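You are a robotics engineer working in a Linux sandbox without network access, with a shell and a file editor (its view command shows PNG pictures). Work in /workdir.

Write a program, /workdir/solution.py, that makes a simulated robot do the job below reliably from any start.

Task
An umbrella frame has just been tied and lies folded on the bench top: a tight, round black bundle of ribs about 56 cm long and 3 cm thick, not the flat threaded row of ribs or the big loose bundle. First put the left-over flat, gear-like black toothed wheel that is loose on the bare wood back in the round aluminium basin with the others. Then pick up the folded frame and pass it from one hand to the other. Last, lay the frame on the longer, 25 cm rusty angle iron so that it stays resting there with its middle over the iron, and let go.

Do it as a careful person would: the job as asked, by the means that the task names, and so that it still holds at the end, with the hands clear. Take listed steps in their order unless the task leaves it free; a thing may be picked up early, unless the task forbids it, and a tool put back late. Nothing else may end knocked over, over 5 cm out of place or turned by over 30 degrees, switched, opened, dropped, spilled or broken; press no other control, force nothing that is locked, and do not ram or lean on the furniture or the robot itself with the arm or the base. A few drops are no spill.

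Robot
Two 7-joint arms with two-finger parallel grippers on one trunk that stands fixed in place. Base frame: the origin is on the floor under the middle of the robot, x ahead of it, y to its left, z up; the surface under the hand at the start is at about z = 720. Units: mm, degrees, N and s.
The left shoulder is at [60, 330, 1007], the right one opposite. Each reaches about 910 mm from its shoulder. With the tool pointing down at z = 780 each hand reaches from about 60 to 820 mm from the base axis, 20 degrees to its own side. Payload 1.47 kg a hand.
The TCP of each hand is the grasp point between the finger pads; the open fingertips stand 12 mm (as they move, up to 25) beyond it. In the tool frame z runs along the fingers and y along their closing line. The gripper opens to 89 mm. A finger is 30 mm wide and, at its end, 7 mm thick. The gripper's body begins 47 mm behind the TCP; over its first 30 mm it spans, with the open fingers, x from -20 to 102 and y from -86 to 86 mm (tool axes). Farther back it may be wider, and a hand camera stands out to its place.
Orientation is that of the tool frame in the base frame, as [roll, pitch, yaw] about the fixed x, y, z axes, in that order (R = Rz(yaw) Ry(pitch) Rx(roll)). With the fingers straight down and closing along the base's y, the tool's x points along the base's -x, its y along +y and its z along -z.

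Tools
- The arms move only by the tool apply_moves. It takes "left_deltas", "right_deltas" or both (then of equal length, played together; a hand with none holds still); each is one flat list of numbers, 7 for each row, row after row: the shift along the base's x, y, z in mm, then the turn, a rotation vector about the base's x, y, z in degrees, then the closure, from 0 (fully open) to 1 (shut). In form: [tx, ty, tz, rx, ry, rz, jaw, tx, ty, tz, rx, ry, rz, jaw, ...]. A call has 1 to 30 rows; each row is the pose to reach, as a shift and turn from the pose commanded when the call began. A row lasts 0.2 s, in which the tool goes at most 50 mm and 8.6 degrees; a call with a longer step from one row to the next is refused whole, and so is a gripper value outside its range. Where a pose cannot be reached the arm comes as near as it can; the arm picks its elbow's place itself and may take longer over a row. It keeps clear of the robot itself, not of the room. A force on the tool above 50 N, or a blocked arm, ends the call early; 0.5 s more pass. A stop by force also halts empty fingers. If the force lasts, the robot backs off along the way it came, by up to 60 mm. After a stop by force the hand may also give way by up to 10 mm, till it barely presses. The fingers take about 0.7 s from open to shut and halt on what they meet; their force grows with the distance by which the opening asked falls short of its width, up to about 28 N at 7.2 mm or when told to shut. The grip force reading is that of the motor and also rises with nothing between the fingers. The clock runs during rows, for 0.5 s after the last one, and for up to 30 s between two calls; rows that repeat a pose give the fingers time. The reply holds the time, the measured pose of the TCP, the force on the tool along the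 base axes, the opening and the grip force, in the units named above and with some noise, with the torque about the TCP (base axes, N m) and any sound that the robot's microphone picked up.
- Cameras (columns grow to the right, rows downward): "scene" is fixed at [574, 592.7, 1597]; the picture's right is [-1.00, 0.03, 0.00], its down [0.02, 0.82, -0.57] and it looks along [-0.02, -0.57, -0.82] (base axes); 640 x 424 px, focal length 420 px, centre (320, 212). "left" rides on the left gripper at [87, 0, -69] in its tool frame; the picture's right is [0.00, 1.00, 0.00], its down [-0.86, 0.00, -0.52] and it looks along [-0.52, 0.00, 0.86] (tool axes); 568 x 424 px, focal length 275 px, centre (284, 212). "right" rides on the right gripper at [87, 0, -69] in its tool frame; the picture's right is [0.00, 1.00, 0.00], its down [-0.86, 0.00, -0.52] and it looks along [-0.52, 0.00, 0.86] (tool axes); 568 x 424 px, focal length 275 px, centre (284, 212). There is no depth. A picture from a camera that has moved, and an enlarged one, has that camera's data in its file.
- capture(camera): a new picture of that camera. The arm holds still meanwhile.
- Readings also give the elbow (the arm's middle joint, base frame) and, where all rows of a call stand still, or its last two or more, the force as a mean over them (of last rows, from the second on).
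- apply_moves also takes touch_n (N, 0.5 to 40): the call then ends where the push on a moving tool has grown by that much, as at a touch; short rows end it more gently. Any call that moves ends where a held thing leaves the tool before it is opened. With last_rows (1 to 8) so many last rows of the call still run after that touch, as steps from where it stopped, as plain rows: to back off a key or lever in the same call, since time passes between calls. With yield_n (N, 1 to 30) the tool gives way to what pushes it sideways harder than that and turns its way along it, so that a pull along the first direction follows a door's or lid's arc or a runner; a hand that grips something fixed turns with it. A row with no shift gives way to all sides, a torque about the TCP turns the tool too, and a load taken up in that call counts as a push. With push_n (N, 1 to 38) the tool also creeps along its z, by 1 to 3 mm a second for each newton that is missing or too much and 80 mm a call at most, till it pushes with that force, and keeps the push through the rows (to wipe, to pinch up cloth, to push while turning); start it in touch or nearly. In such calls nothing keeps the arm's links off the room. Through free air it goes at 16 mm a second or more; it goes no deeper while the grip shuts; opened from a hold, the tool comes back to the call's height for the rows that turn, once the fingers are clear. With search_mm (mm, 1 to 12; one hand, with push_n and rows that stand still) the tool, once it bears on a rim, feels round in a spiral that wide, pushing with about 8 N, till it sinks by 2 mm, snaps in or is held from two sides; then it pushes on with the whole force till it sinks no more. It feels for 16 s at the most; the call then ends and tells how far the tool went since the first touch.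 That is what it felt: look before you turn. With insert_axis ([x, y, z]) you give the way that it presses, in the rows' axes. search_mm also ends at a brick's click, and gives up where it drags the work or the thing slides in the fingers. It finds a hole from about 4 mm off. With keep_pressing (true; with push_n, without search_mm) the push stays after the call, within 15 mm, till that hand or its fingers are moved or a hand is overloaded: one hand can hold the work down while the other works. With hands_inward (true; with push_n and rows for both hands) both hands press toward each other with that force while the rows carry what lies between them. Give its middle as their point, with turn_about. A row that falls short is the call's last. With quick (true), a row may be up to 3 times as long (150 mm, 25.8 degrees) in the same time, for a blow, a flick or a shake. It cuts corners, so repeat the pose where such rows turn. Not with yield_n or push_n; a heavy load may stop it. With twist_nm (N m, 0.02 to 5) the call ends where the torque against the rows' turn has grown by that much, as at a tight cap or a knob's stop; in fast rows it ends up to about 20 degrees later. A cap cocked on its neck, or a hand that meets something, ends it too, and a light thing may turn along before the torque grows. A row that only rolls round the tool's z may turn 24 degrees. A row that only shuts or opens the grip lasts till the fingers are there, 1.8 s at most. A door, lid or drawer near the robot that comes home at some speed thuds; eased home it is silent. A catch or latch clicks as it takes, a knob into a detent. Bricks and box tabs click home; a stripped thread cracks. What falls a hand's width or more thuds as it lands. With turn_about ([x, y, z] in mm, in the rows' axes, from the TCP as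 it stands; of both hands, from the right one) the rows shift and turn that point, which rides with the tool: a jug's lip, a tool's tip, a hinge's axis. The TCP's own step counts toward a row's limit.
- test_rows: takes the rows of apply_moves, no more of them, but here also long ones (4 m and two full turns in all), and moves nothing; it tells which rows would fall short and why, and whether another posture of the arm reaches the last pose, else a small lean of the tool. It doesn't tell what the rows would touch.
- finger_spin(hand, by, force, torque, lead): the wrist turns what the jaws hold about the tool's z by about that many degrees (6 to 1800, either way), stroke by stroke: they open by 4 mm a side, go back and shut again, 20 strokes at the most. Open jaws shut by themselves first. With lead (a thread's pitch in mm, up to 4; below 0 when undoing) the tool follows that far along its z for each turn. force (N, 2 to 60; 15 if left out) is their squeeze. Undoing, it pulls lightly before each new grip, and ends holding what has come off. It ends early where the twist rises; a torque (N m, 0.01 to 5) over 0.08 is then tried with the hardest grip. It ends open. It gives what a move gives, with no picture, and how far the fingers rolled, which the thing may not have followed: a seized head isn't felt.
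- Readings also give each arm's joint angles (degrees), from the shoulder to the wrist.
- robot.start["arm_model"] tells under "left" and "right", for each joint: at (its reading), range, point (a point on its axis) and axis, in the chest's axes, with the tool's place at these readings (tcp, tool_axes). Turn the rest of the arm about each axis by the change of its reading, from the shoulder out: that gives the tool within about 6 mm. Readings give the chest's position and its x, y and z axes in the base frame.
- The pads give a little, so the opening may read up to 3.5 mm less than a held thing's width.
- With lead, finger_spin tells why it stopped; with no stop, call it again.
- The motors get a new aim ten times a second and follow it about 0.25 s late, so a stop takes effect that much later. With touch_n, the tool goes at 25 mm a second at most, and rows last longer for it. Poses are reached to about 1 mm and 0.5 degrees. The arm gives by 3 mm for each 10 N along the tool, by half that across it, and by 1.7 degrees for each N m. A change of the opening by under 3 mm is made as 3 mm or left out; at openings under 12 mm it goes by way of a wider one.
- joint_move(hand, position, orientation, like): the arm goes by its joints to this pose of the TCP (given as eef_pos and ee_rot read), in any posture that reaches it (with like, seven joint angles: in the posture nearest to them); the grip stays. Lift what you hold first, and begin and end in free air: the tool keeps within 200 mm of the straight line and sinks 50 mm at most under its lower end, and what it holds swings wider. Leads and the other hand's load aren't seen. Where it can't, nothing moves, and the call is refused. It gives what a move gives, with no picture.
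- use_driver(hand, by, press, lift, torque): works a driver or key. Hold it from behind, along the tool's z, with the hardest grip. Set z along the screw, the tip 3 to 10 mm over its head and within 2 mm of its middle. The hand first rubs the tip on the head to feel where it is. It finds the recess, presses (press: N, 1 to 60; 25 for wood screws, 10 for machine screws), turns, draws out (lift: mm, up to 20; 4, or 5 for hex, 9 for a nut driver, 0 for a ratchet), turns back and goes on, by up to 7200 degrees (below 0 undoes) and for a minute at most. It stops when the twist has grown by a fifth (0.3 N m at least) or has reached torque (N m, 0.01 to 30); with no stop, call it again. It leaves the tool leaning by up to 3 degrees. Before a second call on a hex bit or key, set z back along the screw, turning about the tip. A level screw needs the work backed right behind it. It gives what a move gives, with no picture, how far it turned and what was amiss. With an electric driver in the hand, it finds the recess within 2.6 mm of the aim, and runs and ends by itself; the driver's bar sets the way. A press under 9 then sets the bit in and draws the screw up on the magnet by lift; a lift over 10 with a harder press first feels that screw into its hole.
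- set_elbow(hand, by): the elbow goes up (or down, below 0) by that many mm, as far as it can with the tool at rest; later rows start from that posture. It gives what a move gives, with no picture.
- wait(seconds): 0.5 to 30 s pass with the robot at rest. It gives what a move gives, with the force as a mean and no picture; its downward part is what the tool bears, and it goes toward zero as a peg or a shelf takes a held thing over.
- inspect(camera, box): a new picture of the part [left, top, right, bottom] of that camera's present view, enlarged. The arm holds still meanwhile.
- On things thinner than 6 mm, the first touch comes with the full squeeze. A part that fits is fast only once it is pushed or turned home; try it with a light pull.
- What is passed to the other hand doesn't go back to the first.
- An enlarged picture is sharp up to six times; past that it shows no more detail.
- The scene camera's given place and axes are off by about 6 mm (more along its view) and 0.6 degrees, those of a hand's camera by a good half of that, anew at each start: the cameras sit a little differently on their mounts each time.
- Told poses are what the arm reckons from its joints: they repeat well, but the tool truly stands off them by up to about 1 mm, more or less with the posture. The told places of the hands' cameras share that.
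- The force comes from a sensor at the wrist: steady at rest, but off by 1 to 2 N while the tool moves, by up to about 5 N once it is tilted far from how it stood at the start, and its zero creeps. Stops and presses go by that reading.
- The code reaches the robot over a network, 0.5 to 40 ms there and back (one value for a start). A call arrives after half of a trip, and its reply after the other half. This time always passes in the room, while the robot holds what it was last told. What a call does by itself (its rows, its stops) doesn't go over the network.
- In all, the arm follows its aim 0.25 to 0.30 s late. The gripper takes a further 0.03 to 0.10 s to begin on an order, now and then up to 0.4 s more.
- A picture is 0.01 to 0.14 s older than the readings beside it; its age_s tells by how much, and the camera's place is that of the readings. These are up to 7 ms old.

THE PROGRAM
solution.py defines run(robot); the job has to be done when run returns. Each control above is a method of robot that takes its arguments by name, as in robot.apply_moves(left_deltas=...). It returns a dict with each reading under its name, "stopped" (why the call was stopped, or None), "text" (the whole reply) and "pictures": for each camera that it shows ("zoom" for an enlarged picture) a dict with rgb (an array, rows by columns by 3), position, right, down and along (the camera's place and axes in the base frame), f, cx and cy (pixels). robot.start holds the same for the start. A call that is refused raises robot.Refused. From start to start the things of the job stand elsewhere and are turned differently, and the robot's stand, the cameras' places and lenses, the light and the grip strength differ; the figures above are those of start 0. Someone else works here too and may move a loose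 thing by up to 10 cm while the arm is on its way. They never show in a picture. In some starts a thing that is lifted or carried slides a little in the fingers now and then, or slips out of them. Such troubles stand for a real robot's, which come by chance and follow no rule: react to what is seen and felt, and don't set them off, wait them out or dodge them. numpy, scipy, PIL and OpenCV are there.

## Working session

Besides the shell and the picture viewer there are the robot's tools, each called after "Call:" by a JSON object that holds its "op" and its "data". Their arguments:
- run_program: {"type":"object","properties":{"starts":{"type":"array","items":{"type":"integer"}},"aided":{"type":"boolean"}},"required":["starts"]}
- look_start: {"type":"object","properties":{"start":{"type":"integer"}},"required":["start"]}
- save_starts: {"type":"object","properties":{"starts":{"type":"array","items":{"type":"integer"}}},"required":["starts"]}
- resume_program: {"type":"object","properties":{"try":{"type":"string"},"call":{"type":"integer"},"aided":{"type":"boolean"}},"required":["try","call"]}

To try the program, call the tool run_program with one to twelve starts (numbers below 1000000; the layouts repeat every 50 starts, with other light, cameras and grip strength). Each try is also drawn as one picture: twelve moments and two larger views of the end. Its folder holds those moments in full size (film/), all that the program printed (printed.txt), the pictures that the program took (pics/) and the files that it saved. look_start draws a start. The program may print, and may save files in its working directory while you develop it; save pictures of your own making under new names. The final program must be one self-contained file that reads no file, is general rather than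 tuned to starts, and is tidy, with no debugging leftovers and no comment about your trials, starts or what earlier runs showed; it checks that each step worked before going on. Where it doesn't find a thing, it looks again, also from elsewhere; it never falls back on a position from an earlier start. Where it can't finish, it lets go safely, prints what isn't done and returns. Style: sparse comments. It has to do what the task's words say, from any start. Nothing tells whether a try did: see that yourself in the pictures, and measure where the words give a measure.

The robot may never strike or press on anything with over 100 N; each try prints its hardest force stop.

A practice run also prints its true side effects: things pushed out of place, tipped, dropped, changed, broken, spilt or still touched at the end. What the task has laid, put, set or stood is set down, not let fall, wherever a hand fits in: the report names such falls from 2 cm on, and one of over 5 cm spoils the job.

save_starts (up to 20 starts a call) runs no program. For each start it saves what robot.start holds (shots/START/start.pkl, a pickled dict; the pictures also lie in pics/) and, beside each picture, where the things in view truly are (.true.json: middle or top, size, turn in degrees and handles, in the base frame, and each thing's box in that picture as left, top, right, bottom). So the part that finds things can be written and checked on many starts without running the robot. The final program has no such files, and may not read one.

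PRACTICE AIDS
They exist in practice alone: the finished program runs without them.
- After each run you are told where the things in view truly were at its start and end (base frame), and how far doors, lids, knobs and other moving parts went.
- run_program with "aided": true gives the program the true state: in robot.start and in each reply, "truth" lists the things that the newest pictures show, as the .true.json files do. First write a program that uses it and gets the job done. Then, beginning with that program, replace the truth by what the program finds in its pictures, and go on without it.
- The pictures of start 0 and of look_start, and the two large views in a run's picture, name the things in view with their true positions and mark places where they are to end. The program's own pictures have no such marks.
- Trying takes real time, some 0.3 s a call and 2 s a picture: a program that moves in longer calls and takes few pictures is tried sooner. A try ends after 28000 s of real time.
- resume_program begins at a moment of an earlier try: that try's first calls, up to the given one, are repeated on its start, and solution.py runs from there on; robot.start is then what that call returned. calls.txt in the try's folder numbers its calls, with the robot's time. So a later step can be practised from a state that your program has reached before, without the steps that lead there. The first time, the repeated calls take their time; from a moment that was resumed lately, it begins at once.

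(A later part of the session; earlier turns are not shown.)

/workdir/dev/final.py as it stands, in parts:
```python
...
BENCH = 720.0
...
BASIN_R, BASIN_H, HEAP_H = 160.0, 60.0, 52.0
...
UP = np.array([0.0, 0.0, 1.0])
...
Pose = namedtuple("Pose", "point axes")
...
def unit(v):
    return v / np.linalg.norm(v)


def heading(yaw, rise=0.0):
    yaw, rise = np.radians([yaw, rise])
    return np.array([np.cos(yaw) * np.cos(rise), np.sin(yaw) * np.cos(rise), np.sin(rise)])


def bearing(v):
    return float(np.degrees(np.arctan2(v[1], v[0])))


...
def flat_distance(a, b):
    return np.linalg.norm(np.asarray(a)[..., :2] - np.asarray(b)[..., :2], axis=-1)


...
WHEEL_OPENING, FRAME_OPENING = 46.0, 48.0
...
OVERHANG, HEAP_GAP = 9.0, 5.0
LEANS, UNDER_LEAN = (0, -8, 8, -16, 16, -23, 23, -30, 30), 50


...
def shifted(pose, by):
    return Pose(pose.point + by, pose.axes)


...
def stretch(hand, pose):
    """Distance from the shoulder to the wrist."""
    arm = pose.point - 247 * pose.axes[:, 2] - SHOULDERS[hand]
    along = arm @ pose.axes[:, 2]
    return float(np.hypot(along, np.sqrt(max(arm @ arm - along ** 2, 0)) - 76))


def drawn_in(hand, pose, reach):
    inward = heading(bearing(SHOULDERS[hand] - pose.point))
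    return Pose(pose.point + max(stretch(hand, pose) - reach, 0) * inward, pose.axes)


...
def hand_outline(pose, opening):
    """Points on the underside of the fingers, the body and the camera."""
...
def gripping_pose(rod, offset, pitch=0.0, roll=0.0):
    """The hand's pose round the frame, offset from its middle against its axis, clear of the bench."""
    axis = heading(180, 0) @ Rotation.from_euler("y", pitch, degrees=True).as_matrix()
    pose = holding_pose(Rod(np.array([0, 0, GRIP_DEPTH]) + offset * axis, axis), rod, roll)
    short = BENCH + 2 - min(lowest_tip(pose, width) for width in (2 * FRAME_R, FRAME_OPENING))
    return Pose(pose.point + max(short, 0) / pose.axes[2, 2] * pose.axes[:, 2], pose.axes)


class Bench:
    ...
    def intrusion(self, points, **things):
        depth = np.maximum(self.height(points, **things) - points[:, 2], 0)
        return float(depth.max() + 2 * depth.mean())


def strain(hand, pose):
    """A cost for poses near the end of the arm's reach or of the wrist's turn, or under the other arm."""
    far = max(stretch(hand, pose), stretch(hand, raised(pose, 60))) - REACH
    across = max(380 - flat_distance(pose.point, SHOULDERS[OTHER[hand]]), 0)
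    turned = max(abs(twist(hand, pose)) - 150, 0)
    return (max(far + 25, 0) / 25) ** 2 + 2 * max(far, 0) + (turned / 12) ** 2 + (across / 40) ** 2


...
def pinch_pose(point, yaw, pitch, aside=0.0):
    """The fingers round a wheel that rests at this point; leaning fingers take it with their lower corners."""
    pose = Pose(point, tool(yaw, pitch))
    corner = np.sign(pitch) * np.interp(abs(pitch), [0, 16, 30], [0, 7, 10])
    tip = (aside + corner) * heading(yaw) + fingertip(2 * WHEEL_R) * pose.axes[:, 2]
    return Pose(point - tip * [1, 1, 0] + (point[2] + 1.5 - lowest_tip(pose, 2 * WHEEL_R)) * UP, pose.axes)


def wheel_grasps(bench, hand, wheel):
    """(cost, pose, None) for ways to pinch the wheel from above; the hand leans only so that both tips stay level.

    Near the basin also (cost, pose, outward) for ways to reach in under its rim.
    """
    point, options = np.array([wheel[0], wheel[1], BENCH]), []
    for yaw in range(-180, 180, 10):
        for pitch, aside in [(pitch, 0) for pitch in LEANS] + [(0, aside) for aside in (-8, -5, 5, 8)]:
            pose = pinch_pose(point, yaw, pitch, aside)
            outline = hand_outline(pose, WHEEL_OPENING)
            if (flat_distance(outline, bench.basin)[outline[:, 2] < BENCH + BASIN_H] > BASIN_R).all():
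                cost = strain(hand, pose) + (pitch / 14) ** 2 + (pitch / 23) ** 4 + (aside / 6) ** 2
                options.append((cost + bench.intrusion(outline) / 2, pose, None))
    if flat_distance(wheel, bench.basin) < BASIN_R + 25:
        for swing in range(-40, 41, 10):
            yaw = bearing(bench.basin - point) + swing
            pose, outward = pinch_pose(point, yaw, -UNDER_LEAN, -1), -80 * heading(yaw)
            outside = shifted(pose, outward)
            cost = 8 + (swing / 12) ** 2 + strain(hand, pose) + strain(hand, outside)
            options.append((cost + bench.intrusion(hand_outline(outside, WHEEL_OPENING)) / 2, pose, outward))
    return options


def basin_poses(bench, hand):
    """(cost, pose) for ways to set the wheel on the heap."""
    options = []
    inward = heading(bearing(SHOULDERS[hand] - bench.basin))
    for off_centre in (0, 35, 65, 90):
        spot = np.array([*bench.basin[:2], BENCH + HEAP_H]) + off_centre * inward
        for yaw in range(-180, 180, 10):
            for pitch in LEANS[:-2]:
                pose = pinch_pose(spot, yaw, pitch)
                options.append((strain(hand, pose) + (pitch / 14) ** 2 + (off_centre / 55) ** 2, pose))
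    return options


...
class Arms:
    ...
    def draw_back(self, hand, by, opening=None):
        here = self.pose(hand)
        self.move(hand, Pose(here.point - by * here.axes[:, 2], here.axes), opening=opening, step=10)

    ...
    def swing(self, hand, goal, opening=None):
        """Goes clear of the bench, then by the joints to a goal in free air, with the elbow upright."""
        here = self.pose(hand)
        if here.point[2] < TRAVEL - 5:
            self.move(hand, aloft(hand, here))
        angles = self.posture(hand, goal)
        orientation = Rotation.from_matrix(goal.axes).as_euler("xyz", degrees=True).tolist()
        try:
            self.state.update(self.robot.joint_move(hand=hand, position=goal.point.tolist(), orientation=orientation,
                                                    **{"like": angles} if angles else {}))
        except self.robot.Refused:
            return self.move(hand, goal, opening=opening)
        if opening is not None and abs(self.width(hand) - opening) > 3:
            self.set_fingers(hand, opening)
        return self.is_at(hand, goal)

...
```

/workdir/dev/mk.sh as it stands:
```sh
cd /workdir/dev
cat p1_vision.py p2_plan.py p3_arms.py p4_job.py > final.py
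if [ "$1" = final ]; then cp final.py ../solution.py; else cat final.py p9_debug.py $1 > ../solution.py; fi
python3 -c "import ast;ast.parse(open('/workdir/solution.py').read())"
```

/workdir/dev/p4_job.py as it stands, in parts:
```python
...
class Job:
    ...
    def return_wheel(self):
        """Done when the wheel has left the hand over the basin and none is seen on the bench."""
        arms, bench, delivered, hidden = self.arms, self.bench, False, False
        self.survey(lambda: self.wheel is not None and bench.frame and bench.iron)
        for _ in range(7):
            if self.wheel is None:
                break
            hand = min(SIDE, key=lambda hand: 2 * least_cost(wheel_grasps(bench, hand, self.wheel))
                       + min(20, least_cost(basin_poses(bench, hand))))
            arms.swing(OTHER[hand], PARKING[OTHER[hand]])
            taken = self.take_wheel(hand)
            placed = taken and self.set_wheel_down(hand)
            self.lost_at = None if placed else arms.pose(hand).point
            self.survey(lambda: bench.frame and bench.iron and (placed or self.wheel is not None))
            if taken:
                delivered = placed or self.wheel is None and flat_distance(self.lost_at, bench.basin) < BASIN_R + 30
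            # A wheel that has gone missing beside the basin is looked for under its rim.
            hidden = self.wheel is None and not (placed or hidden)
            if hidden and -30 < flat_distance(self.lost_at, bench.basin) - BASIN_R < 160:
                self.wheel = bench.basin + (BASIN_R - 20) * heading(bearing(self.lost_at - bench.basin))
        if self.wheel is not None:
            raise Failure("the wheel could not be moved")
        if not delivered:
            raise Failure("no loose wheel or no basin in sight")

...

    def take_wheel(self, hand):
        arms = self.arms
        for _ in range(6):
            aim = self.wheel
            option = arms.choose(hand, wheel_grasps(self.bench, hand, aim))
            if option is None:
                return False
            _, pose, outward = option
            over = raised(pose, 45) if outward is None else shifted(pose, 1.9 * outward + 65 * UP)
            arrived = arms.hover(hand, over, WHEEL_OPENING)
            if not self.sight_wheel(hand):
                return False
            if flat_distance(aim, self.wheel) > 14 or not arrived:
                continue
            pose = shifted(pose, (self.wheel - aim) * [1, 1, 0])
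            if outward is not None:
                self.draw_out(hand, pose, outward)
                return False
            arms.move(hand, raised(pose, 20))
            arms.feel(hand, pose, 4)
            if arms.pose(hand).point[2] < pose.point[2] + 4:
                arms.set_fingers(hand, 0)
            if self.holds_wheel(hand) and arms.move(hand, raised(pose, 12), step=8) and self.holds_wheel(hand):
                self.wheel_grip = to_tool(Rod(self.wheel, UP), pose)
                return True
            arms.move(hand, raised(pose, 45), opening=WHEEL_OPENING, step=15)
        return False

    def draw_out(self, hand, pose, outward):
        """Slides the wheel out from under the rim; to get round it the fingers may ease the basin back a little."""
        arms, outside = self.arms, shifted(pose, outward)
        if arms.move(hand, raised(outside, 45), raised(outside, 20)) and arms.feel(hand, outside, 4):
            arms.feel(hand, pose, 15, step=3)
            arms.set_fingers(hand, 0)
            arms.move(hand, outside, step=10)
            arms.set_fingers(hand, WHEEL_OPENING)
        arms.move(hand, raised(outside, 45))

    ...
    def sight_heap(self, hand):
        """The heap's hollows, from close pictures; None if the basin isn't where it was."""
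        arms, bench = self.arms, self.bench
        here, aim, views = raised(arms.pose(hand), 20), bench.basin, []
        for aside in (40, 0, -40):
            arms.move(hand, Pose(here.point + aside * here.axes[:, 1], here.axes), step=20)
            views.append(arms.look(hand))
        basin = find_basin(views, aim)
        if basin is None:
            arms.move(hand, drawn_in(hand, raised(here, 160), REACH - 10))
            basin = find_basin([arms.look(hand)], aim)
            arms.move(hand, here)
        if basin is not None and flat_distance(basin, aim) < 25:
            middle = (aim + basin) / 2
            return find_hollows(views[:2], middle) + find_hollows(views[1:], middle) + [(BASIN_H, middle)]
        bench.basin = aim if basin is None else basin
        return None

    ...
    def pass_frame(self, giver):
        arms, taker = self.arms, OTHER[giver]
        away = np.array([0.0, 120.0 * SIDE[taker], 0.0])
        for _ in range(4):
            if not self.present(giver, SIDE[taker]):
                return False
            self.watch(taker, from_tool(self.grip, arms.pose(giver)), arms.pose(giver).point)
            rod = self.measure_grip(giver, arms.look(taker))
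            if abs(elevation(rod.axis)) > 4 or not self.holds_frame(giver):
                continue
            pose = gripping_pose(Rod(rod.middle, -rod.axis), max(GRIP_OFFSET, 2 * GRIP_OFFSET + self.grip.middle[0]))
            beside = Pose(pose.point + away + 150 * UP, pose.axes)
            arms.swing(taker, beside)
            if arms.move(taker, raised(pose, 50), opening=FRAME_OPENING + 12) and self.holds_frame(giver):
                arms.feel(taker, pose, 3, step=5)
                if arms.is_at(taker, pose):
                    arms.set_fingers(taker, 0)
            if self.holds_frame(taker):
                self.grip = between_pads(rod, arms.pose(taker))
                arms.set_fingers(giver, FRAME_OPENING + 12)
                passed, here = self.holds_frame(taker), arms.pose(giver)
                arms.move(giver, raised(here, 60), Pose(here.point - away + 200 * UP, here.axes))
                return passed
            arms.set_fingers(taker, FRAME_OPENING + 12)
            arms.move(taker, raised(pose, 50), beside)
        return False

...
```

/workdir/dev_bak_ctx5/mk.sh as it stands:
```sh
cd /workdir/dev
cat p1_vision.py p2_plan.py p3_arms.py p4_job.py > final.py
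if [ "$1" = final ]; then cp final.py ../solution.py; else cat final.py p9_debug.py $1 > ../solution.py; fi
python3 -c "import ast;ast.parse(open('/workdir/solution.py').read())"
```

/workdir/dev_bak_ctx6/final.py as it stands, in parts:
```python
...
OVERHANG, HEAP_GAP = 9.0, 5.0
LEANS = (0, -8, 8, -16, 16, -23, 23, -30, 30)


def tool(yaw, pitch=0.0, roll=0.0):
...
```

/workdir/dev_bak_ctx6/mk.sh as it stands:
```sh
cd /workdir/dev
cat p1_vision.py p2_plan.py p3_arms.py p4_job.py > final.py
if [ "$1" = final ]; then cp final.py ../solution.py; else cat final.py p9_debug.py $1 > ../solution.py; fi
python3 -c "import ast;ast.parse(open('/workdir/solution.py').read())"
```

```bash
cd /workdir; for s in 28 4 8 13 29 26; do echo == $s; sed -n '/TUCKED/,$p' runs/044_start$s/log.txt | grep -v "hollows\|set_fingers\|release\|^END\|set_wheel_down" | sed 's/frame Rod.*//' | cut -c1-140 | grep "stop\|draw_out\|sight_wheel\|REFUSED\|short\|swing\|-> False\|heard"; done; ls runs/044_start8/film; grep -n draw_out runs/044_start8/log.txt | cut -c1-30
```

```text
== 28
#52 t88 sight_wheel (left) -> True (([595.6, 122.9, 726.5]), [597.0, 118.0, 726.0])
   #55 apply_moves left hand out of reach, approached as far as the arm can row 3 (row 3: the arm is stretched; short by 11.0 mm and 0.0 deg
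#55 t98 hover (left Pose([568.6 -34.8 814. ] [180. -50.  80.]) 46.00) -> False [ 53.  78. -12.  24. -28. 110. 125.]
#56 t98 sight_wheel (left) -> True (([602.6, 115.8, 726.5]), [597.0, 118.0, 726.0])
#58 t99 sight_wheel (left) -> True (([602.1, 118.4, 726.5]), [597.0, 118.0, 726.0])
#65 t118 draw_out (left Pose([599.6 110.7 749. ] [180. -50.  72.]) [-25. -76.  -0.]) -> None 
#65 t118 take_wheel (left) -> False 
#78 t142 sight_wheel (left) -> True (([574.3,  42.9, 726.5]), [575.0, 38.0, 726.0])
== 4
#52 t89 sight_wheel (left) -> True (([597.5,  28.8, 726.5]), [596.0, 29.0, 726.0])
#56 t94 sight_wheel (left) -> True (([596.2,  29.9, 726.5]), [596.0, 29.0, 726.0])
#62 t101 sight_wheel (left) -> True (([561.8,  80.3, 726.5]), [562.0, 79.0, 726.0])
#66 t110 sight_wheel (left) -> True (([561.1,  73.9, 726.5]), [562.0, 79.0, 726.0])
#73 t126 draw_out (left Pose([558.1  66.3 749. ] [180. -50.  68.]) [-29.4 -74.4  -0. ]) -> None 
#73 t126 take_wheel (left) -> False 
#87 t152 sight_wheel (left) -> True (([534.6,   3.9, 726.5]), [533.0, 3.0, 726.0])
== 8
#53 t90 sight_wheel (left) -> True (([541.5, 197.7, 726.5]), [541.0, 201.0, 726.0])
#56 t98 sight_wheel (left) -> True (([537. , 203. , 726.5]), [541.0, 201.0, 726.0])
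   #58 stop touch [482.1, 134.4, 758.5] [319.6, -519.9, 1050.0] 45.5 88.7
#59 t103 draw_out (left Pose([531.9 196.7 749. ] [180. -50.  52.]) [-49.8 -62.6  -0. ]) -> None 
#59 t103 take_wheel (left) -> False 
#73 t132 sight_wheel (left) -> True (([539.7, 205.2, 726.5]), [541.0, 201.0, 726.0])
#80 t149 draw_out (left Pose([531.6 205.1 749. ] [180. -50.   1.]) [-80.   -1.4  -0. ]) -> None 
#80 t149 take_wheel (left) -> False 
#94 t176 sight_wheel (left) -> True (([463.6, 202.3, 726.5]), [460.0, 203.0, 726.0])
== 13
#48 t78 sight_wheel (left) -> True (([662.9, 148.1, 726.5]), [666.0, 152.0, 726.0])
   #51 apply_moves left hand out of reach, approached as far as the arm can row 4 (row 4: the arm is stretched; short by 16.0 mm and 0.0 deg
#51 t87 hover (left Pose([619.6  -6.  814. ] [180. -50.  74.]) 46.00) -> False [ 52.  78. -25.  28. -20. 100. 117.]
#52 t87 sight_wheel (left) -> True (([669.5, 152.4, 726.5]), [666.0, 152.0, 726.0])
   #53 apply_moves left hand out of reach, approached as far as the arm can row 3 (row 3: the arm is stretched; short by 10.0 mm and 1.0 deg
#53 t89 hover (left Pose([633.9  -3.6 814. ] [180. -50.  77.]) 46.00) -> False [ 51.  80. -26.  22. -19. 103. 115.]
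#54 t89 sight_wheel (left) -> True (([669.2, 152.8, 726.5]), [666.0, 152.0, 726.0])
   #55 apply_moves left hand out of reach, approached as far as the arm can row 3 (row 3: the arm is stretched; short by 10.0 mm and 1.0 deg
#55 t90 hover (left Pose([633.4  -3.3 814. ] [180. -50.  77.]) 46.00) -> False [ 51.  80. -26.  22. -19. 103. 115.]
#56 t90 sight_wheel (left) -> True (([669.8, 152.8, 726.5]), [666.0, 152.0, 726.0])
   #57 apply_moves left hand out of reach, approached as far as the arm can row 3 (row 3: the arm is stretched; short by 11.0 mm and 1.0 deg
#57 t91 hover (left Pose([634.4  -3.3 814. ] [180. -50.  77.]) 46.00) -> False [ 52.  79. -27.  25. -18. 102. 116.]
#58 t91 sight_wheel (left) -> True (([669.4, 152.7, 726.5]), [666.0, 152.0, 726.0])
   #59 apply_moves left hand out of reach, approached as far as the arm can row 3 (row 3: the arm is stretched; short by 11.0 mm and 1.0 deg
#59 t93 hover (left Pose([633.7  -3.4 814. ] [180. -50.  77.]) 46.00) -> False [ 52.  80. -27.  24. -18. 102. 115.]
#60 t93 sight_wheel (left) -> True (([669.5, 152.5, 726.5]), [666.0, 152.0, 726.0])
#60 t93 take_wheel (left) -> False 
#78 t126 sight_wheel (right) -> True (([669.8, 151. , 726.5]), [666.0, 152.0, 726.0])
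#85 t143 draw_out (right Pose([670.5 142.9 749. ] [180. -50.  95.]) [  7.4 -79.7  -0. ]) -> None 
#85 t143 take_wheel (right) -> False 
#98 t166 sight_wheel (left) -> True (([670.3,  71.6, 726.5]), [676.0, 73.0, 726.0])
== 29
#50 t83 sight_wheel (left) -> False (([784.8,  55.5, 726.5]), [701.0, 110.0, 726.0])
#50 t83 take_wheel (left) -> False 
#63 t103 sight_wheel (right) -> True (([699.6, 110.4, 726.5]), [701.0, 110.0, 726.0])
#70 t120 draw_out (right Pose([699.5 102.3 749. ] [180. -50.  90.]) [ -0.6 -80.   -0. ]) -> None 
#70 t120 take_wheel (right) -> False 
#84 t144 sight_wheel (left) -> True (([694.3,  29.2, 726.5]), [699.0, 30.0, 726.0])
== 26
#51 t90 sight_wheel (left) -> True (([480.3, 132.9, 726.5]), [480.0, 127.0, 726.0])
#55 t98 sight_wheel (left) -> True (([485.7, 123.7, 726.5]), [480.0, 127.0, 726.0])
#62 t115 draw_out (left Pose([478.2 120.7 749. ] [180. -50.  22.]) [-74.4 -29.4  -0. ]) -> None 
#62 t115 take_wheel (left) -> False 
#76 t140 sight_wheel (left) -> True (([404. ,  98.3, 726.5]), [407.0, 93.0, 726.0])
00_0s.png
01_14s.png
02_34s.png
03_48s.png
04_74s.png
05_84s.png
06_103s.png
07_117s.png
08_142s.png
09_160s.png
10_191s.png
11_208s.png
24:#59 t103 draw_out (left Pos
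33:#80 t149 draw_out (left Pos
```

View /workdir/runs/044_start8/film.png

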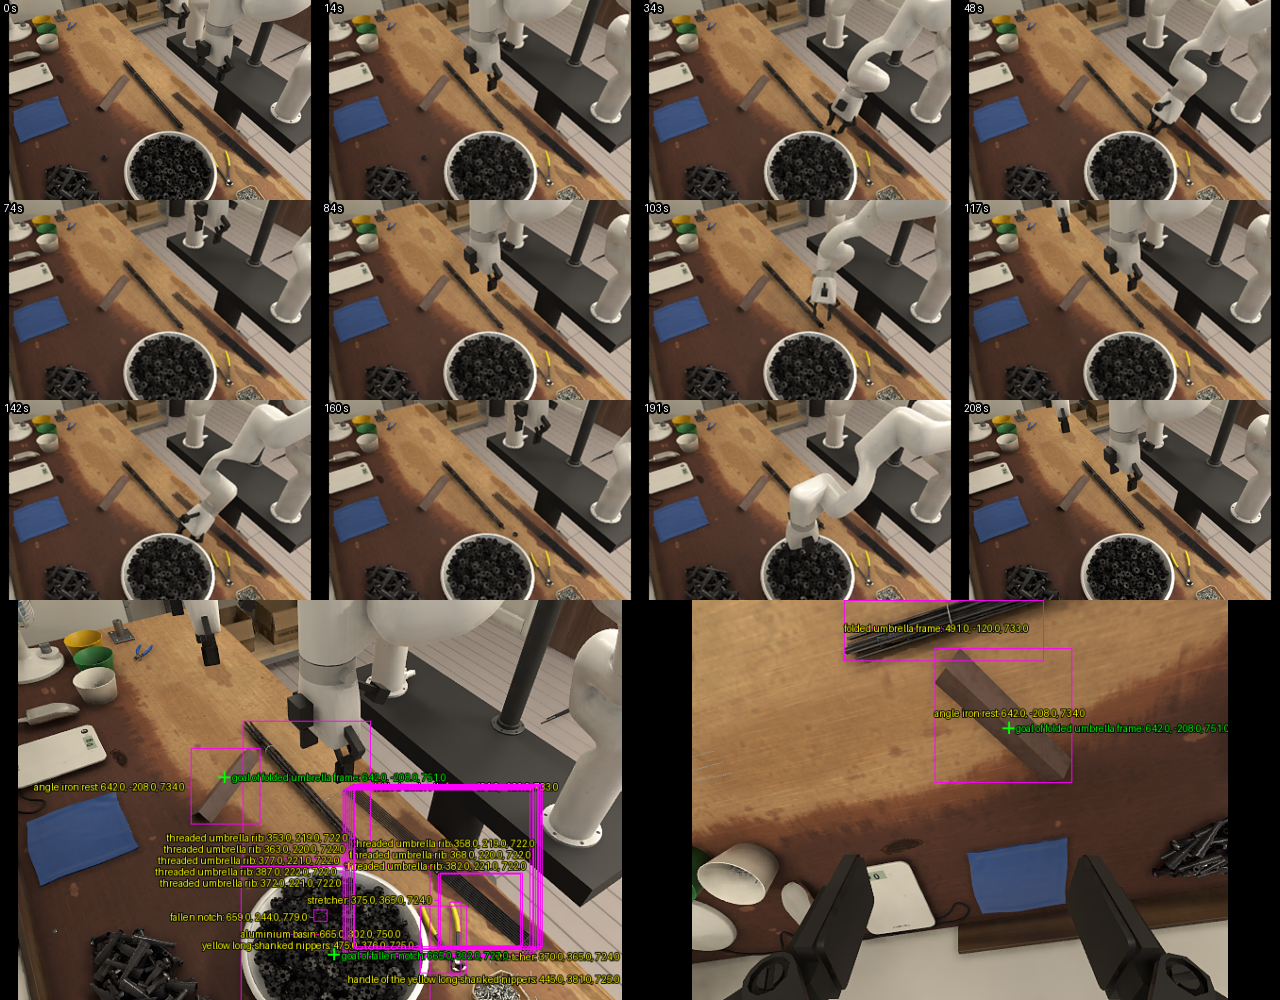

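```bash
cd /workdir; sed -n '17,34p' runs/044_start8/log.txt | cut -c1-210; echo; sed -n '/tuck plan/,/draw_out/p' runs/044_start4/log.txt | cut -c1-170
```

```text
#48 t84 choose (left) -> (0.47 Pose([458.2 166.2 746.4] [180.   0. 180.]) None) 
#50 t89 hover (left Pose([458.2 166.2 791.4] [180.   0. 180.]) 46.00) -> True [  19.   11.    3.  137.   -2.   32. -156.]
#53 t90 sight_wheel (left) -> True (([541.5, 197.7, 726.5]), [541.0, 201.0, 726.0])
#53 t90 choose (left) -> (15.04 Pose([536.5 191.4 749. ] [180. -50.  52.]) [-49.8 -62.6  -0. ]) 
#55 t98 hover (left Pose([441.9  72.4 814. ] [180. -50.  52.]) 46.00) -> True [ 55.  24.  -1. 121. -54.  66. 142.]
#56 t98 sight_wheel (left) -> True (([537. , 203. , 726.5]), [541.0, 201.0, 726.0])
   #58 stop touch [482.1, 134.4, 758.5] [319.6, -519.9, 1050.0] 45.5 88.7
#59 t103 draw_out (left Pose([531.9 196.7 749. ] [180. -50.  52.]) [-49.8 -62.6  -0. ]) -> None 
#59 t103 take_wheel (left) -> False 
#62 t112 set_fingers (left 89) -> None 88.7
#69 t117 survey (fn) -> True (wheel [542.1 196.4 726.5] basin [652. 292. 780.] frame Rod([ 494.8 -122.2  731.9] y91.5 e0.0) iron Rod([ 647.  -205.8  748. ] y35.8 e0.0) front 304.00)
#70 t124 choose (left) -> (19.11 Pose([534.  196.2 749. ] [180. -50.   1.]) [-80.   -1.4  -0. ]) 
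#72 t132 hover (left Pose([382.  193.6 814. ] [180. -50.   1.]) 46.00) -> True [  33.  -11.   -2.  167. -128.   32.  154.]
#73 t132 sight_wheel (left) -> True (([539.7, 205.2, 726.5]), [541.0, 201.0, 726.0])
#77 t143 set_fingers (left 0) -> None 23.9
#79 t148 set_fingers (left 46.00) -> None 45.5
#80 t149 draw_out (left Pose([531.6 205.1 749. ] [180. -50.   1.]) [-80.   -1.4  -0. ]) -> None 
#80 t149 take_wheel (left) -> False 

tuck plan 8.0 -100 right Pose([572.8  92.3 749. ] [180. -50.  82.])
   #18 stop touch [562.5, 21.2, 747.1] [321.1, -519.8, 1049.9] 23.9 88.7
#19 t29 set_fingers (left 34) -> None 33.6
#22 t33 release (left) -> True [ -34.1 -226.7  798.1]
#30 t46 set_fingers (right 0) -> None 23.9
#32 t53 set_fingers (right 46) -> None 45.6
#34 t56 set_fingers (right 0) -> None 0.0
   #36 stop touch [320.7, 519.9, 1049.9] [572.8, 93.5, 748.9] 88.3 0.0
TUCKED want 130 got r 219 az -91 basin [ 0.  0. 30.]
#48 t80 survey (fn) -> True (wheel [598.3  32.6 726.5] basin [596. 248. 780.] frame Rod([ 440.3 -167.9  733. ] y89.9 e-0.0) iron Rod([ 663.4 -273.4  748. ] y161.0 e0.0) f
#49 t86 choose (left) -> (0.00 Pose([598.1  13.  746.4] [180.   0. 180.]) None) 
#51 t89 hover (left Pose([598.1  13.  791.4] [180.   0. 180.]) 46.00) -> True [  30.   41.    0.   87.    0.   52. -150.]
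#52 t89 sight_wheel (left) -> True (([597.5,  28.8, 726.5]), [596.0, 29.0, 726.0])
#52 t89 choose (left) -> (0.00 Pose([597.5  28.8 746.4] [-180.    0. -140.]) None) 
#55 t94 hover (left Pose([597.5  28.8 791.4] [-180.    0. -140.]) 46.00) -> True [  28.   40.    1.   90.   -1.   50. -111.]
#56 t94 sight_wheel (left) -> True (([596.2,  29.9, 726.5]), [596.0, 29.0, 726.0])
#59 t99 set_fingers (left 0) -> None 0.0
#60 t100 choose (left) -> (0.00 Pose([596.2  29.9 746.4] [-180.    0. -140.]) None) 
#61 t101 hover (left Pose([596.2  29.9 791.4] [-180.    0. -140.]) 46.00) -> True [  28.   39.    2.   91.   -1.   50. -110.]
#62 t101 sight_wheel (left) -> True (([561.8,  80.3, 726.5]), [562.0, 79.0, 726.0])
#62 t101 choose (left) -> (8.69 Pose([558.8  72.8 749. ] [180. -50.  68.]) [-29.4 -74.4  -0. ]) 
#65 t110 hover (left Pose([503.  -68.6 814. ] [180. -50.  68.]) 46.00) -> True [ 58.  61.  -2.  57. -37.  95. 133.]
#66 t110 sight_wheel (left) -> True (([561.1,  73.9, 726.5]), [562.0, 79.0, 726.0])
#70 t121 set_fingers (left 0) -> None 23.6
#72 t124 set_fingers (left 46.00) -> None 45.6
#73 t126 draw_out (left Pose([558.1  66.3 749. ] [180. -50.  68.]) [-29.4 -74.4  -0. ]) -> None 
```

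```bash
cd /workdir/dev; python3 - <<'E'
p=open('p2_plan.py').read()
old=p[p.index('def wheel_grasps'):p.index('def basin_poses')]
new='''def top_grasps(bench, hand, point):
    """(cost, pose, None) for ways to pinch the wheel from above; the hand leans only so that both tips stay level."""
    options = []
    for yaw in range(-180, 180, 10):
        for pitch, aside in [(pitch, 0) for pitch in LEANS] + [(0, aside) for aside in (-8, -5, 5, 8)]:
            pose = pinch_pose(point, yaw, pitch, aside)
            outline = hand_outline(pose, WHEEL_OPENING)
            if (flat_distance(outline, bench.basin)[outline[:, 2] < BENCH + BASIN_H] > BASIN_R).all():
                cost = strain(hand, pose) + (pitch / 14) ** 2 + (pitch / 23) ** 4 + (aside / 6) ** 2
                options.append((cost + bench.intrusion(outline) / 2, pose, None))
    return options


def peering_pose(pose, outward):
    return shifted(pose, 150 * unit(outward) + 65 * UP)


def rim_grasps(bench, hand, point):
    """(cost, pose, outward) for ways to reach in under the basin's rim with the camera side up."""
    options = []
    for swing in range(-40, 41, 10):
        yaw = bearing(bench.basin - point) + swing
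        pose = pinch_pose(point, yaw, -RIM_LEAN, -1)
        for distance, cost in ((80, 8), (60, 10)):
            outward = -distance * heading(yaw)
            cost += (swing / 12) ** 2 + strain(hand, pose) + strain(hand, peering_pose(pose, outward))
            options.append((cost + bench.intrusion(hand_outline(shifted(pose, outward), WHEEL_OPENING)), pose, outward))
    return options


def wheel_grasps(bench, hand, wheel):
    point = np.array([*wheel[:2], BENCH])
    at_rim = flat_distance(point, bench.basin) < BASIN_R + 25
    return top_grasps(bench, hand, point) + (rim_grasps(bench, hand, point) if at_rim else [])


'''
p=p.replace(old,new).replace("LEANS, UNDER_LEAN = (0, -8, 8, -16, 16, -23, 23, -30, 30), 50\n","LEANS = (0, -8, 8, -16, 16, -23, 23, -30, 30)\nRIM_LEAN = 50\n")
p=p.replace("    return Pose(pose.point + max(stretch(hand, pose) - reach, 0) * inward, pose.axes)","    return shifted(pose, max(stretch(hand, pose) - reach, 0) * inward)")
p=p.replace("    return Pose(pose.point + max(short, 0) / pose.axes[2, 2] * pose.axes[:, 2], pose.axes)","    return shifted(pose, max(short, 0) / pose.axes[2, 2] * pose.axes[:, 2])")
open('p2_plan.py','w').write(p)
p=open('p3_arms.py').read()
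p=p.replace("Pose(here.point - by * here.axes[:, 2], here.axes)","shifted(here, -by * here.axes[:, 2])")
open('p3_arms.py','w').write(p)
p=open('p4_job.py').read()
p=p.replace("shifted(pose, 1.9 * outward + 65 * UP)","peering_pose(pose, outward)")
p=p.replace("Pose(here.point + aside * here.axes[:, 1], here.axes)","shifted(here, aside * here.axes[:, 1])")
p=p.replace("Pose(pose.point + away + 150 * UP, pose.axes)","shifted(pose, 150 * UP + away)")
p=p.replace("Pose(here.point - away + 200 * UP, here.axes)","shifted(here, 200 * UP - away)")
p=p.replace("        for _ in range(7):\n            if self.wheel is None:","        for _ in range(9):\n            if self.wheel is None:")
p=p.replace('''    def take_wheel(self, hand):
        arms''','''    def take_wheel(self, hand):
        """True once the wheel is lifted; one that lies under the basin's rim is only drawn out."""
        arms''')
p=p.replace('''        """Slides the wheel out from under the rim; to get round it the fingers may ease the basin back a little."""
''','''        """To get round a wheel that lies against the basin's wall, the fingers may ease the basin back a little."""
''')
open('p4_job.py','w').write(p)
E
sh mk.sh e_under.py; awk 'length>120' final.py; python3 -m pyflakes final.py 2>/dev/null; diff solution_v1.py final.py | grep -c '^[<>]'
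```

```text
97
```

Call:
{"op": "run_program", "data": {"starts": [58,63,54,77,78], "aided": true}}

```text
start 58: the program ran to its end; ended at 182 s after 114 calls; force stops 0; side effects: none; picture: runs/045_start58/film.png
truly, at the start (base frame, mm): fallen notch middle [822.0, 105.0, 726.0], turned -81.0 degrees; aluminium basin middle [650.0, 298.0, 750.0], turned -90.0 degrees; folded umbrella frame middle [490.0, -120.0, 733.0], turned -90.0 degrees; angle iron rest middle [642.0, -208.0, 734.0], turned 36.0 degrees; threaded umbrella rib middle [387.0, 222.0, 722.0], turned 95.0 degrees; threaded umbrella rib middle [382.0, 221.0, 722.0], turned 95.0 degrees; threaded umbrella rib middle [377.0, 221.0, 722.0], turned 95.0 degrees; threaded umbrella rib middle [372.0, 221.0, 722.0], turned 95.0 degrees; threaded umbrella rib middle [368.0, 220.0, 722.0], turned 95.0 degrees; threaded umbrella rib middle [363.0, 220.0, 722.0], turned 95.0 degrees; threaded umbrella rib middle [358.0, 219.0, 722.0], turned 95.0 degrees; threaded umbrella rib middle [353.0, 219.0, 722.0], turned 95.0 degrees; yellow long-shanked nippers middle [475.0, 376.0, 725.0], turned -107.0 degrees; handle of the yellow long-shanked nippers middle [445.0, 381.0, 725.0], turned to 15.0 degrees (shut 0.0, open 15.0); stretcher middle [375.0, 365.0, 724.0], turned to -0.0 degrees (shut 0.0, open 165.0); stretcher middle [370.0, 365.0, 724.0], turned to -0.0 degrees (shut 0.0, open 165.0)
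truly, at the end (base frame, mm): fallen notch middle [635.0, 199.0, 774.0], turned -85.0 degrees; aluminium basin middle [650.0, 300.0, 750.0], turned -91.0 degrees; folded umbrella frame middle [490.0, -122.0, 733.0], turned -87.0 degrees; angle iron rest middle [642.0, -208.0, 734.0], turned 36.0 degrees; threaded umbrella rib middle [363.0, 220.0, 722.0], turned 95.0 degrees; yellow long-shanked nippers middle [475.0, 376.0, 725.0], turned -107.0 degrees; threaded umbrella rib middle [358.0, 219.0, 722.0], turned 95.0 degrees; threaded umbrella rib middle [353.0, 219.0, 722.0], turned 95.0 degrees; handle of the yellow long-shanked nippers middle [445.0, 381.0, 725.0], turned to 15.0 degrees (shut 0.0, open 15.0)
truly, parts that move: handle of the yellow long-shanked nippers turns from 0 (shut) to 15 (open) degrees: 15 at the start, 15 to 15 on the way, 15 at the end; stretcher turns from 0 (shut) to 165 (open) degrees: -0 at the start, -0 to -0 on the way, -0 at the end; stretcher turns from 0 (shut) to 165 (open) degrees: -0 at the start, -0 to -0 on the way, -0 at the end; stretcher turns from 0 (shut) to 165 (open) degrees: -0 at the start, -0 to -0 on the way, -0 at the end; stretcher turns from 0 (shut) to 165 (open) degrees: -0 at the start, -0 to -0 on the way, -0 at the end; stretcher turns from 0 (shut) to 165 (open) degrees: -0 at the start, -0 to -0 on the way, -0 at the end; stretcher turns from 0 (shut) to 165 (open) degrees: -0 at the start, -0 to -0 on the way, -0 at the end
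TUCKED want 145 got r 145 az -139 basin [ 0.  2. 30.]
wheel r 102 z 774
END across 158.9 along -72.4 z 733 skew -33 tilt 0 wheel r 102 z 774

start 63: the program ran to its end; ended at 167 s after 107 calls; force stops 0; side effects: none; picture: runs/045_start63/film.png
truly, at the start (base frame, mm): fallen notch middle [645.0, 29.0, 726.0], turned 168.0 degrees; aluminium basin middle [600.0, 298.0, 750.0], turned -90.0 degrees; folded umbrella frame middle [440.0, -120.0, 733.0], turned -90.0 degrees; angle iron rest middle [782.0, -54.0, 734.0], turned -8.0 degrees; threaded umbrella rib middle [337.0, 222.0, 722.0], turned 95.0 degrees; threaded umbrella rib middle [332.0, 221.0, 722.0], turned 95.0 degrees; threaded umbrella rib middle [327.0, 221.0, 722.0], turned 95.0 degrees; threaded umbrella rib middle [322.0, 221.0, 722.0], turned 95.0 degrees; threaded umbrella rib middle [318.0, 220.0, 722.0], turned 95.0 degrees; threaded umbrella rib middle [313.0, 220.0, 722.0], turned 95.0 degrees; threaded umbrella rib middle [308.0, 219.0, 722.0], turned 95.0 degrees; threaded umbrella rib middle [303.0, 219.0, 722.0], turned 95.0 degrees; yellow long-shanked nippers middle [425.0, 376.0, 725.0], turned -107.0 degrees; handle of the yellow long-shanked nippers middle [395.0, 381.0, 725.0], turned to 15.0 degrees (shut 0.0, open 15.0); stretcher middle [325.0, 365.0, 724.0], turned to -0.0 degrees (shut 0.0, open 165.0); stretcher middle [320.0, 365.0, 724.0], turned to -0.0 degrees (shut 0.0, open 165.0)
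truly, at the end (base frame, mm): fallen notch middle [531.0, 277.0, 780.0], turned -172.0 degrees; aluminium basin middle [600.0, 298.0, 750.0], turned -90.0 degrees; folded umbrella frame middle [440.0, -120.0, 733.0], turned -90.0 degrees; angle iron rest middle [782.0, -54.0, 734.0], turned -8.0 degrees; threaded umbrella rib middle [337.0, 222.0, 722.0], turned 95.0 degrees; yellow long-shanked nippers middle [425.0, 376.0, 725.0], turned -107.0 degrees; threaded umbrella rib middle [332.0, 221.0, 722.0], turned 95.0 degrees; threaded umbrella rib middle [327.0, 221.0, 722.0], turned 95.0 degrees; threaded umbrella rib middle [322.0, 221.0, 722.0], turned 95.0 degrees; threaded umbrella rib middle [318.0, 220.0, 722.0], turned 95.0 degrees; threaded umbrella rib middle [313.0, 220.0, 722.0], turned 95.0 degrees; threaded umbrella rib middle [308.0, 219.0, 722.0], turned 95.0 degrees; threaded umbrella rib middle [303.0, 219.0, 722.0], turned 95.0 degrees; handle of the yellow long-shanked nippers middle [395.0, 381.0, 725.0], turned to 15.0 degrees (shut 0.0, open 15.0)
truly, parts that move: handle of the yellow long-shanked nippers turns from 0 (shut) to 15 (open) degrees: 15 at the start, 15 to 15 on the way, 15 at the end; stretcher turns from 0 (shut) to 165 (open) degrees: -0 at the start, -0 to -0 on the way, -0 at the end; stretcher turns from 0 (shut) to 165 (open) degrees: -0 at the start, -0 to -0 on the way, -0 at the end; stretcher turns from 0 (shut) to 165 (open) degrees: -0 at the start, -0 to -0 on the way, -0 at the end
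TUCKED want 160 got r 161 az -65 basin [ 0.  0. 30.]
wheel r 72 z 780
END across -113.0 along -329.5 z 733 skew 8 tilt 0 wheel r 72 z 780

start 54: the program ran to its end; ended at 208 s after 122 calls; force stops 0; side effects: none; picture: runs/045_start54/film.png
truly, at the start (base frame, mm): fallen notch middle [587.0, -14.0, 726.0], turned 177.0 degrees; aluminium basin middle [600.0, 248.0, 750.0], turned -90.0 degrees; folded umbrella frame middle [440.0, -170.0, 733.0], turned -90.0 degrees; angle iron rest middle [662.0, -274.0, 734.0], turned 160.0 degrees; threaded umbrella rib middle [337.0, 172.0, 722.0], turned 95.0 degrees; threaded umbrella rib middle [332.0, 171.0, 722.0], turned 95.0 degrees; threaded umbrella rib middle [327.0, 171.0, 722.0], turned 95.0 degrees; threaded umbrella rib middle [322.0, 171.0, 722.0], turned 95.0 degrees; threaded umbrella rib middle [318.0, 170.0, 722.0], turned 95.0 degrees; threaded umbrella rib middle [313.0, 170.0, 722.0], turned 95.0 degrees; threaded umbrella rib middle [308.0, 169.0, 722.0], turned 95.0 degrees; threaded umbrella rib middle [303.0, 169.0, 722.0], turned 95.0 degrees; stretcher middle [325.0, 315.0, 724.0], turned to -0.0 degrees (shut 0.0, open 165.0); stretcher middle [320.0, 315.0, 724.0], turned to -0.0 degrees (shut 0.0, open 165.0); stretcher middle [315.0, 315.0, 724.0], turned to -0.0 degrees (shut 0.0, open 165.0); stretcher middle [310.0, 314.0, 724.0], turned to -0.0 degrees (shut 0.0, open 165.0)
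truly, at the end (base frame, mm): fallen notch middle [601.0, 175.0, 780.0], turned 171.0 degrees; aluminium basin middle [608.0, 263.0, 750.0], turned -90.0 degrees; folded umbrella frame middle [440.0, -170.0, 733.0], turned -90.0 degrees; angle iron rest middle [662.0, -274.0, 734.0], turned 160.0 degrees; yellow long-shanked nippers middle [425.0, 326.0, 725.0], turned -107.0 degrees; threaded umbrella rib middle [337.0, 172.0, 722.0], turned 95.0 degrees; threaded umbrella rib middle [332.0, 171.0, 722.0], turned 95.0 degrees; handle of the yellow long-shanked nippers middle [395.0, 331.0, 725.0], turned to 15.0 degrees (shut 0.0, open 15.0); threaded umbrella rib middle [327.0, 171.0, 722.0], turned 95.0 degrees; threaded umbrella rib middle [322.0, 171.0, 722.0], turned 95.0 degrees; threaded umbrella rib middle [318.0, 170.0, 722.0], turned 95.0 degrees; threaded umbrella rib middle [313.0, 170.0, 722.0], turned 95.0 degrees; threaded umbrella rib middle [308.0, 169.0, 722.0], turned 95.0 degrees; threaded umbrella rib middle [303.0, 169.0, 722.0], turned 95.0 degrees
truly, parts that move: stretcher turns from 0 (shut) to 165 (open) degrees: -0 at the start, -0 to -0 on the way, -0 at the end; stretcher turns from 0 (shut) to 165 (open) degrees: -0 at the start, -0 to -0 on the way, -0 at the end; stretcher turns from 0 (shut) to 165 (open) degrees: -0 at the start, -0 to -0 on the way, -0 at the end; stretcher turns from 0 (shut) to 165 (open) degrees: -0 at the start, -0 to -0 on the way, -0 at the end; handle of the yellow long-shanked nippers turns from 0 (shut) to 15 (open) degrees: 15 at the start, 15 to 15 on the way, 15 at the end; stretcher turns from 0 (shut) to 165 (open) degrees: -0 at the start, -0 to -0 on the way, -0 at the end; stretcher turns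 from 0 (shut) to 165 (open) degrees: -0 at the start, -0 to -0 on the way, -0 at the end; stretcher turns from 0 (shut) to 165 (open) degrees: -0 at the start, -0 to -0 on the way, -0 at the end
TUCKED want 130 got r 128 az -100 basin [ 0.  0. 30.]
wheel r 88 z 780
END across -21.8 along 244.2 z 733 skew 20 tilt 0 wheel r 88 z 780

start 77: the program ran to its end; ended at 173 s after 112 calls; force stops 0; side effects: none; picture: runs/045_start77/film.png
truly, at the start (base frame, mm): fallen notch middle [644.0, -149.0, 726.0], turned 113.0 degrees; aluminium basin middle [550.0, 198.0, 750.0], turned -90.0 degrees; folded umbrella frame middle [390.0, -220.0, 733.0], turned -90.0 degrees; angle iron rest middle [607.0, -363.0, 734.0], turned -72.0 degrees; threaded umbrella rib middle [287.0, 122.0, 722.0], turned 95.0 degrees; threaded umbrella rib middle [282.0, 121.0, 722.0], turned 95.0 degrees; threaded umbrella rib middle [277.0, 121.0, 722.0], turned 95.0 degrees; threaded umbrella rib middle [272.0, 121.0, 722.0], turned 95.0 degrees; threaded umbrella rib middle [268.0, 120.0, 722.0], turned 95.0 degrees; threaded umbrella rib middle [263.0, 120.0, 722.0], turned 95.0 degrees; threaded umbrella rib middle [258.0, 119.0, 722.0], turned 95.0 degrees; threaded umbrella rib middle [253.0, 119.0, 722.0], turned 95.0 degrees; yellow long-shanked nippers middle [375.0, 276.0, 725.0], turned -107.0 degrees; handle of the yellow long-shanked nippers middle [345.0, 281.0, 725.0], turned to 15.0 degrees (shut 0.0, open 15.0); stretcher middle [275.0, 265.0, 724.0], turned to -0.0 degrees (shut 0.0, open 165.0); stretcher middle [270.0, 265.0, 724.0], turned to -0.0 degrees (shut 0.0, open 165.0)
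truly, at the end (base frame, mm): fallen notch middle [539.0, 131.0, 780.0], turned 115.0 degrees; aluminium basin middle [548.0, 199.0, 750.0], turned -91.0 degrees; folded umbrella frame middle [390.0, -220.0, 733.0], turned -90.0 degrees; angle iron rest middle [607.0, -363.0, 734.0], turned -72.0 degrees; microfibre cloth middle [882.0, -332.0, 723.0], its own corners [[783.0, -229.0, 725.0], [778.0, -426.0, 723.0], [976.0, -432.0, 723.0], [981.0, -235.0, 724.0]], 100% lying open; grey-green phone middle [705.0, 435.0, 738.0], turned -79.0 degrees; threaded umbrella rib middle [287.0, 122.0, 722.0], turned 95.0 degrees
truly, parts that move: handle of the yellow long-shanked nippers turns from 0 (shut) to 15 (open) degrees: 15 at the start, 15 to 15 on the way, 15 at the end; stretcher turns from 0 (shut) to 165 (open) degrees: -0 at the start, -0 to -0 on the way, -0 at the end; stretcher turns from 0 (shut) to 165 (open) degrees: -0 at the start, -0 to -0 on the way, -0 at the end; stretcher turns from 0 (shut) to 165 (open) degrees: -0 at the start, -0 to -0 on the way, -0 at the end; stretcher turns from 0 (shut) to 165 (open) degrees: -0 at the start, -0 to -0 on the way, -0 at the end; stretcher turns from 0 (shut) to 165 (open) degrees: -0 at the start, -0 to -0 on the way, -0 at the end; stretcher turns from 0 (shut) to 165 (open) degrees: -0 at the start, -0 to -0 on the way, -0 at the end; stretcher turns from 0 (shut) to 165 (open) degrees: -0 at the start, -0 to -0 on the way, -0 at the end
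TUCKED want 150 got r 150 az -55 basin [-2.  0. 30.]
wheel r 69 z 780
END across -162.2 along -203.1 z 733 skew 72 tilt 0 wheel r 69 z 780

start 78: the program ran to its end; ended at 209 s after 128 calls; force stops 0; side effects: none; picture: runs/045_start78/film.png
truly, at the start (base frame, mm): fallen notch middle [658.0, 42.0, 726.0], turned -39.0 degrees; aluminium basin middle [550.0, 248.0, 750.0], turned -90.0 degrees; folded umbrella frame middle [390.0, -170.0, 733.0], turned -90.0 degrees; angle iron rest middle [622.0, -192.0, 734.0], turned 149.0 degrees; yellow long-shanked nippers middle [375.0, 326.0, 725.0], turned -107.0 degrees; threaded umbrella rib middle [287.0, 172.0, 722.0], turned 95.0 degrees; threaded umbrella rib middle [282.0, 171.0, 722.0], turned 95.0 degrees; threaded umbrella rib middle [277.0, 171.0, 722.0], turned 95.0 degrees; threaded umbrella rib middle [272.0, 171.0, 722.0], turned 95.0 degrees; handle of the yellow long-shanked nippers middle [345.0, 331.0, 725.0], turned to 15.0 degrees (shut 0.0, open 15.0); threaded umbrella rib middle [268.0, 170.0, 722.0], turned 95.0 degrees; threaded umbrella rib middle [263.0, 170.0, 722.0], turned 95.0 degrees; threaded umbrella rib middle [258.0, 169.0, 722.0], turned 95.0 degrees; threaded umbrella rib middle [253.0, 169.0, 722.0], turned 95.0 degrees; stretcher middle [275.0, 315.0, 724.0], turned to -0.0 degrees (shut 0.0, open 165.0); stretcher middle [270.0, 315.0, 724.0], turned to -0.0 degrees (shut 0.0, open 165.0)
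truly, at the end (base frame, mm): fallen notch middle [466.0, 243.0, 780.0], turned -30.0 degrees; aluminium basin middle [546.0, 250.0, 750.0], turned -92.0 degrees; folded umbrella frame middle [390.0, -170.0, 733.0], turned -90.0 degrees; angle iron rest middle [622.0, -192.0, 734.0], turned 149.0 degrees; yellow long-shanked nippers middle [375.0, 326.0, 725.0], turned -107.0 degrees; microfibre cloth middle [882.0, -282.0, 723.0], its own corners [[783.0, -179.0, 725.0], [778.0, -376.0, 723.0], [976.0, -382.0, 723.0], [981.0, -185.0, 724.0]], 100% lying open; handle of the yellow long-shanked nippers middle [345.0, 331.0, 725.0], turned to 15.0 degrees (shut 0.0, open 15.0); threaded umbrella rib middle [287.0, 172.0, 722.0], turned 95.0 degrees
truly, parts that move: handle of the yellow long-shanked nippers turns from 0 (shut) to 15 (open) degrees: 15 at the start, 15 to 15 on the way, 15 at the end; stretcher turns from 0 (shut) to 165 (open) degrees: -0 at the start, -0 to -0 on the way, -0 at the end; stretcher turns from 0 (shut) to 165 (open) degrees: -0 at the start, -0 to -0 on the way, -0 at the end; stretcher turns from 0 (shut) to 165 (open) degrees: -0 at the start, -0 to -0 on the way, -0 at the end; stretcher turns from 0 (shut) to 165 (open) degrees: -0 at the start, -0 to -0 on the way, -0 at the end; stretcher turns from 0 (shut) to 165 (open) degrees: -0 at the start, -0 to -0 on the way, -0 at the end; stretcher turns from 0 (shut) to 165 (open) degrees: -0 at the start, -0 to -0 on the way, -0 at the end; stretcher turns from 0 (shut) to 165 (open) degrees: -0 at the start, -0 to -0 on the way, -0 at the end
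TUCKED want 140 got r 140 az -70 basin [ 0.  0. 30.]
wheel r 80 z 780
END across 100.6 along 210.2 z 733 skew 31 tilt 0 wheel r 80 z 780
```

```bash
cd /workdir/dev; sh mk.sh; awk '{print $NF}' ../runs/038_start31/calls.txt | head -50 | tr '\n' ' ' | sed 's/apply_moves/A/g; s/joint_move/J/g; s/capture/C/g'
```

```text
J J C C J J C C J J A C A C A C A C A A A A test_rows A A C A C A C A A A A A A A J J C C J J C C J J A C C 
```

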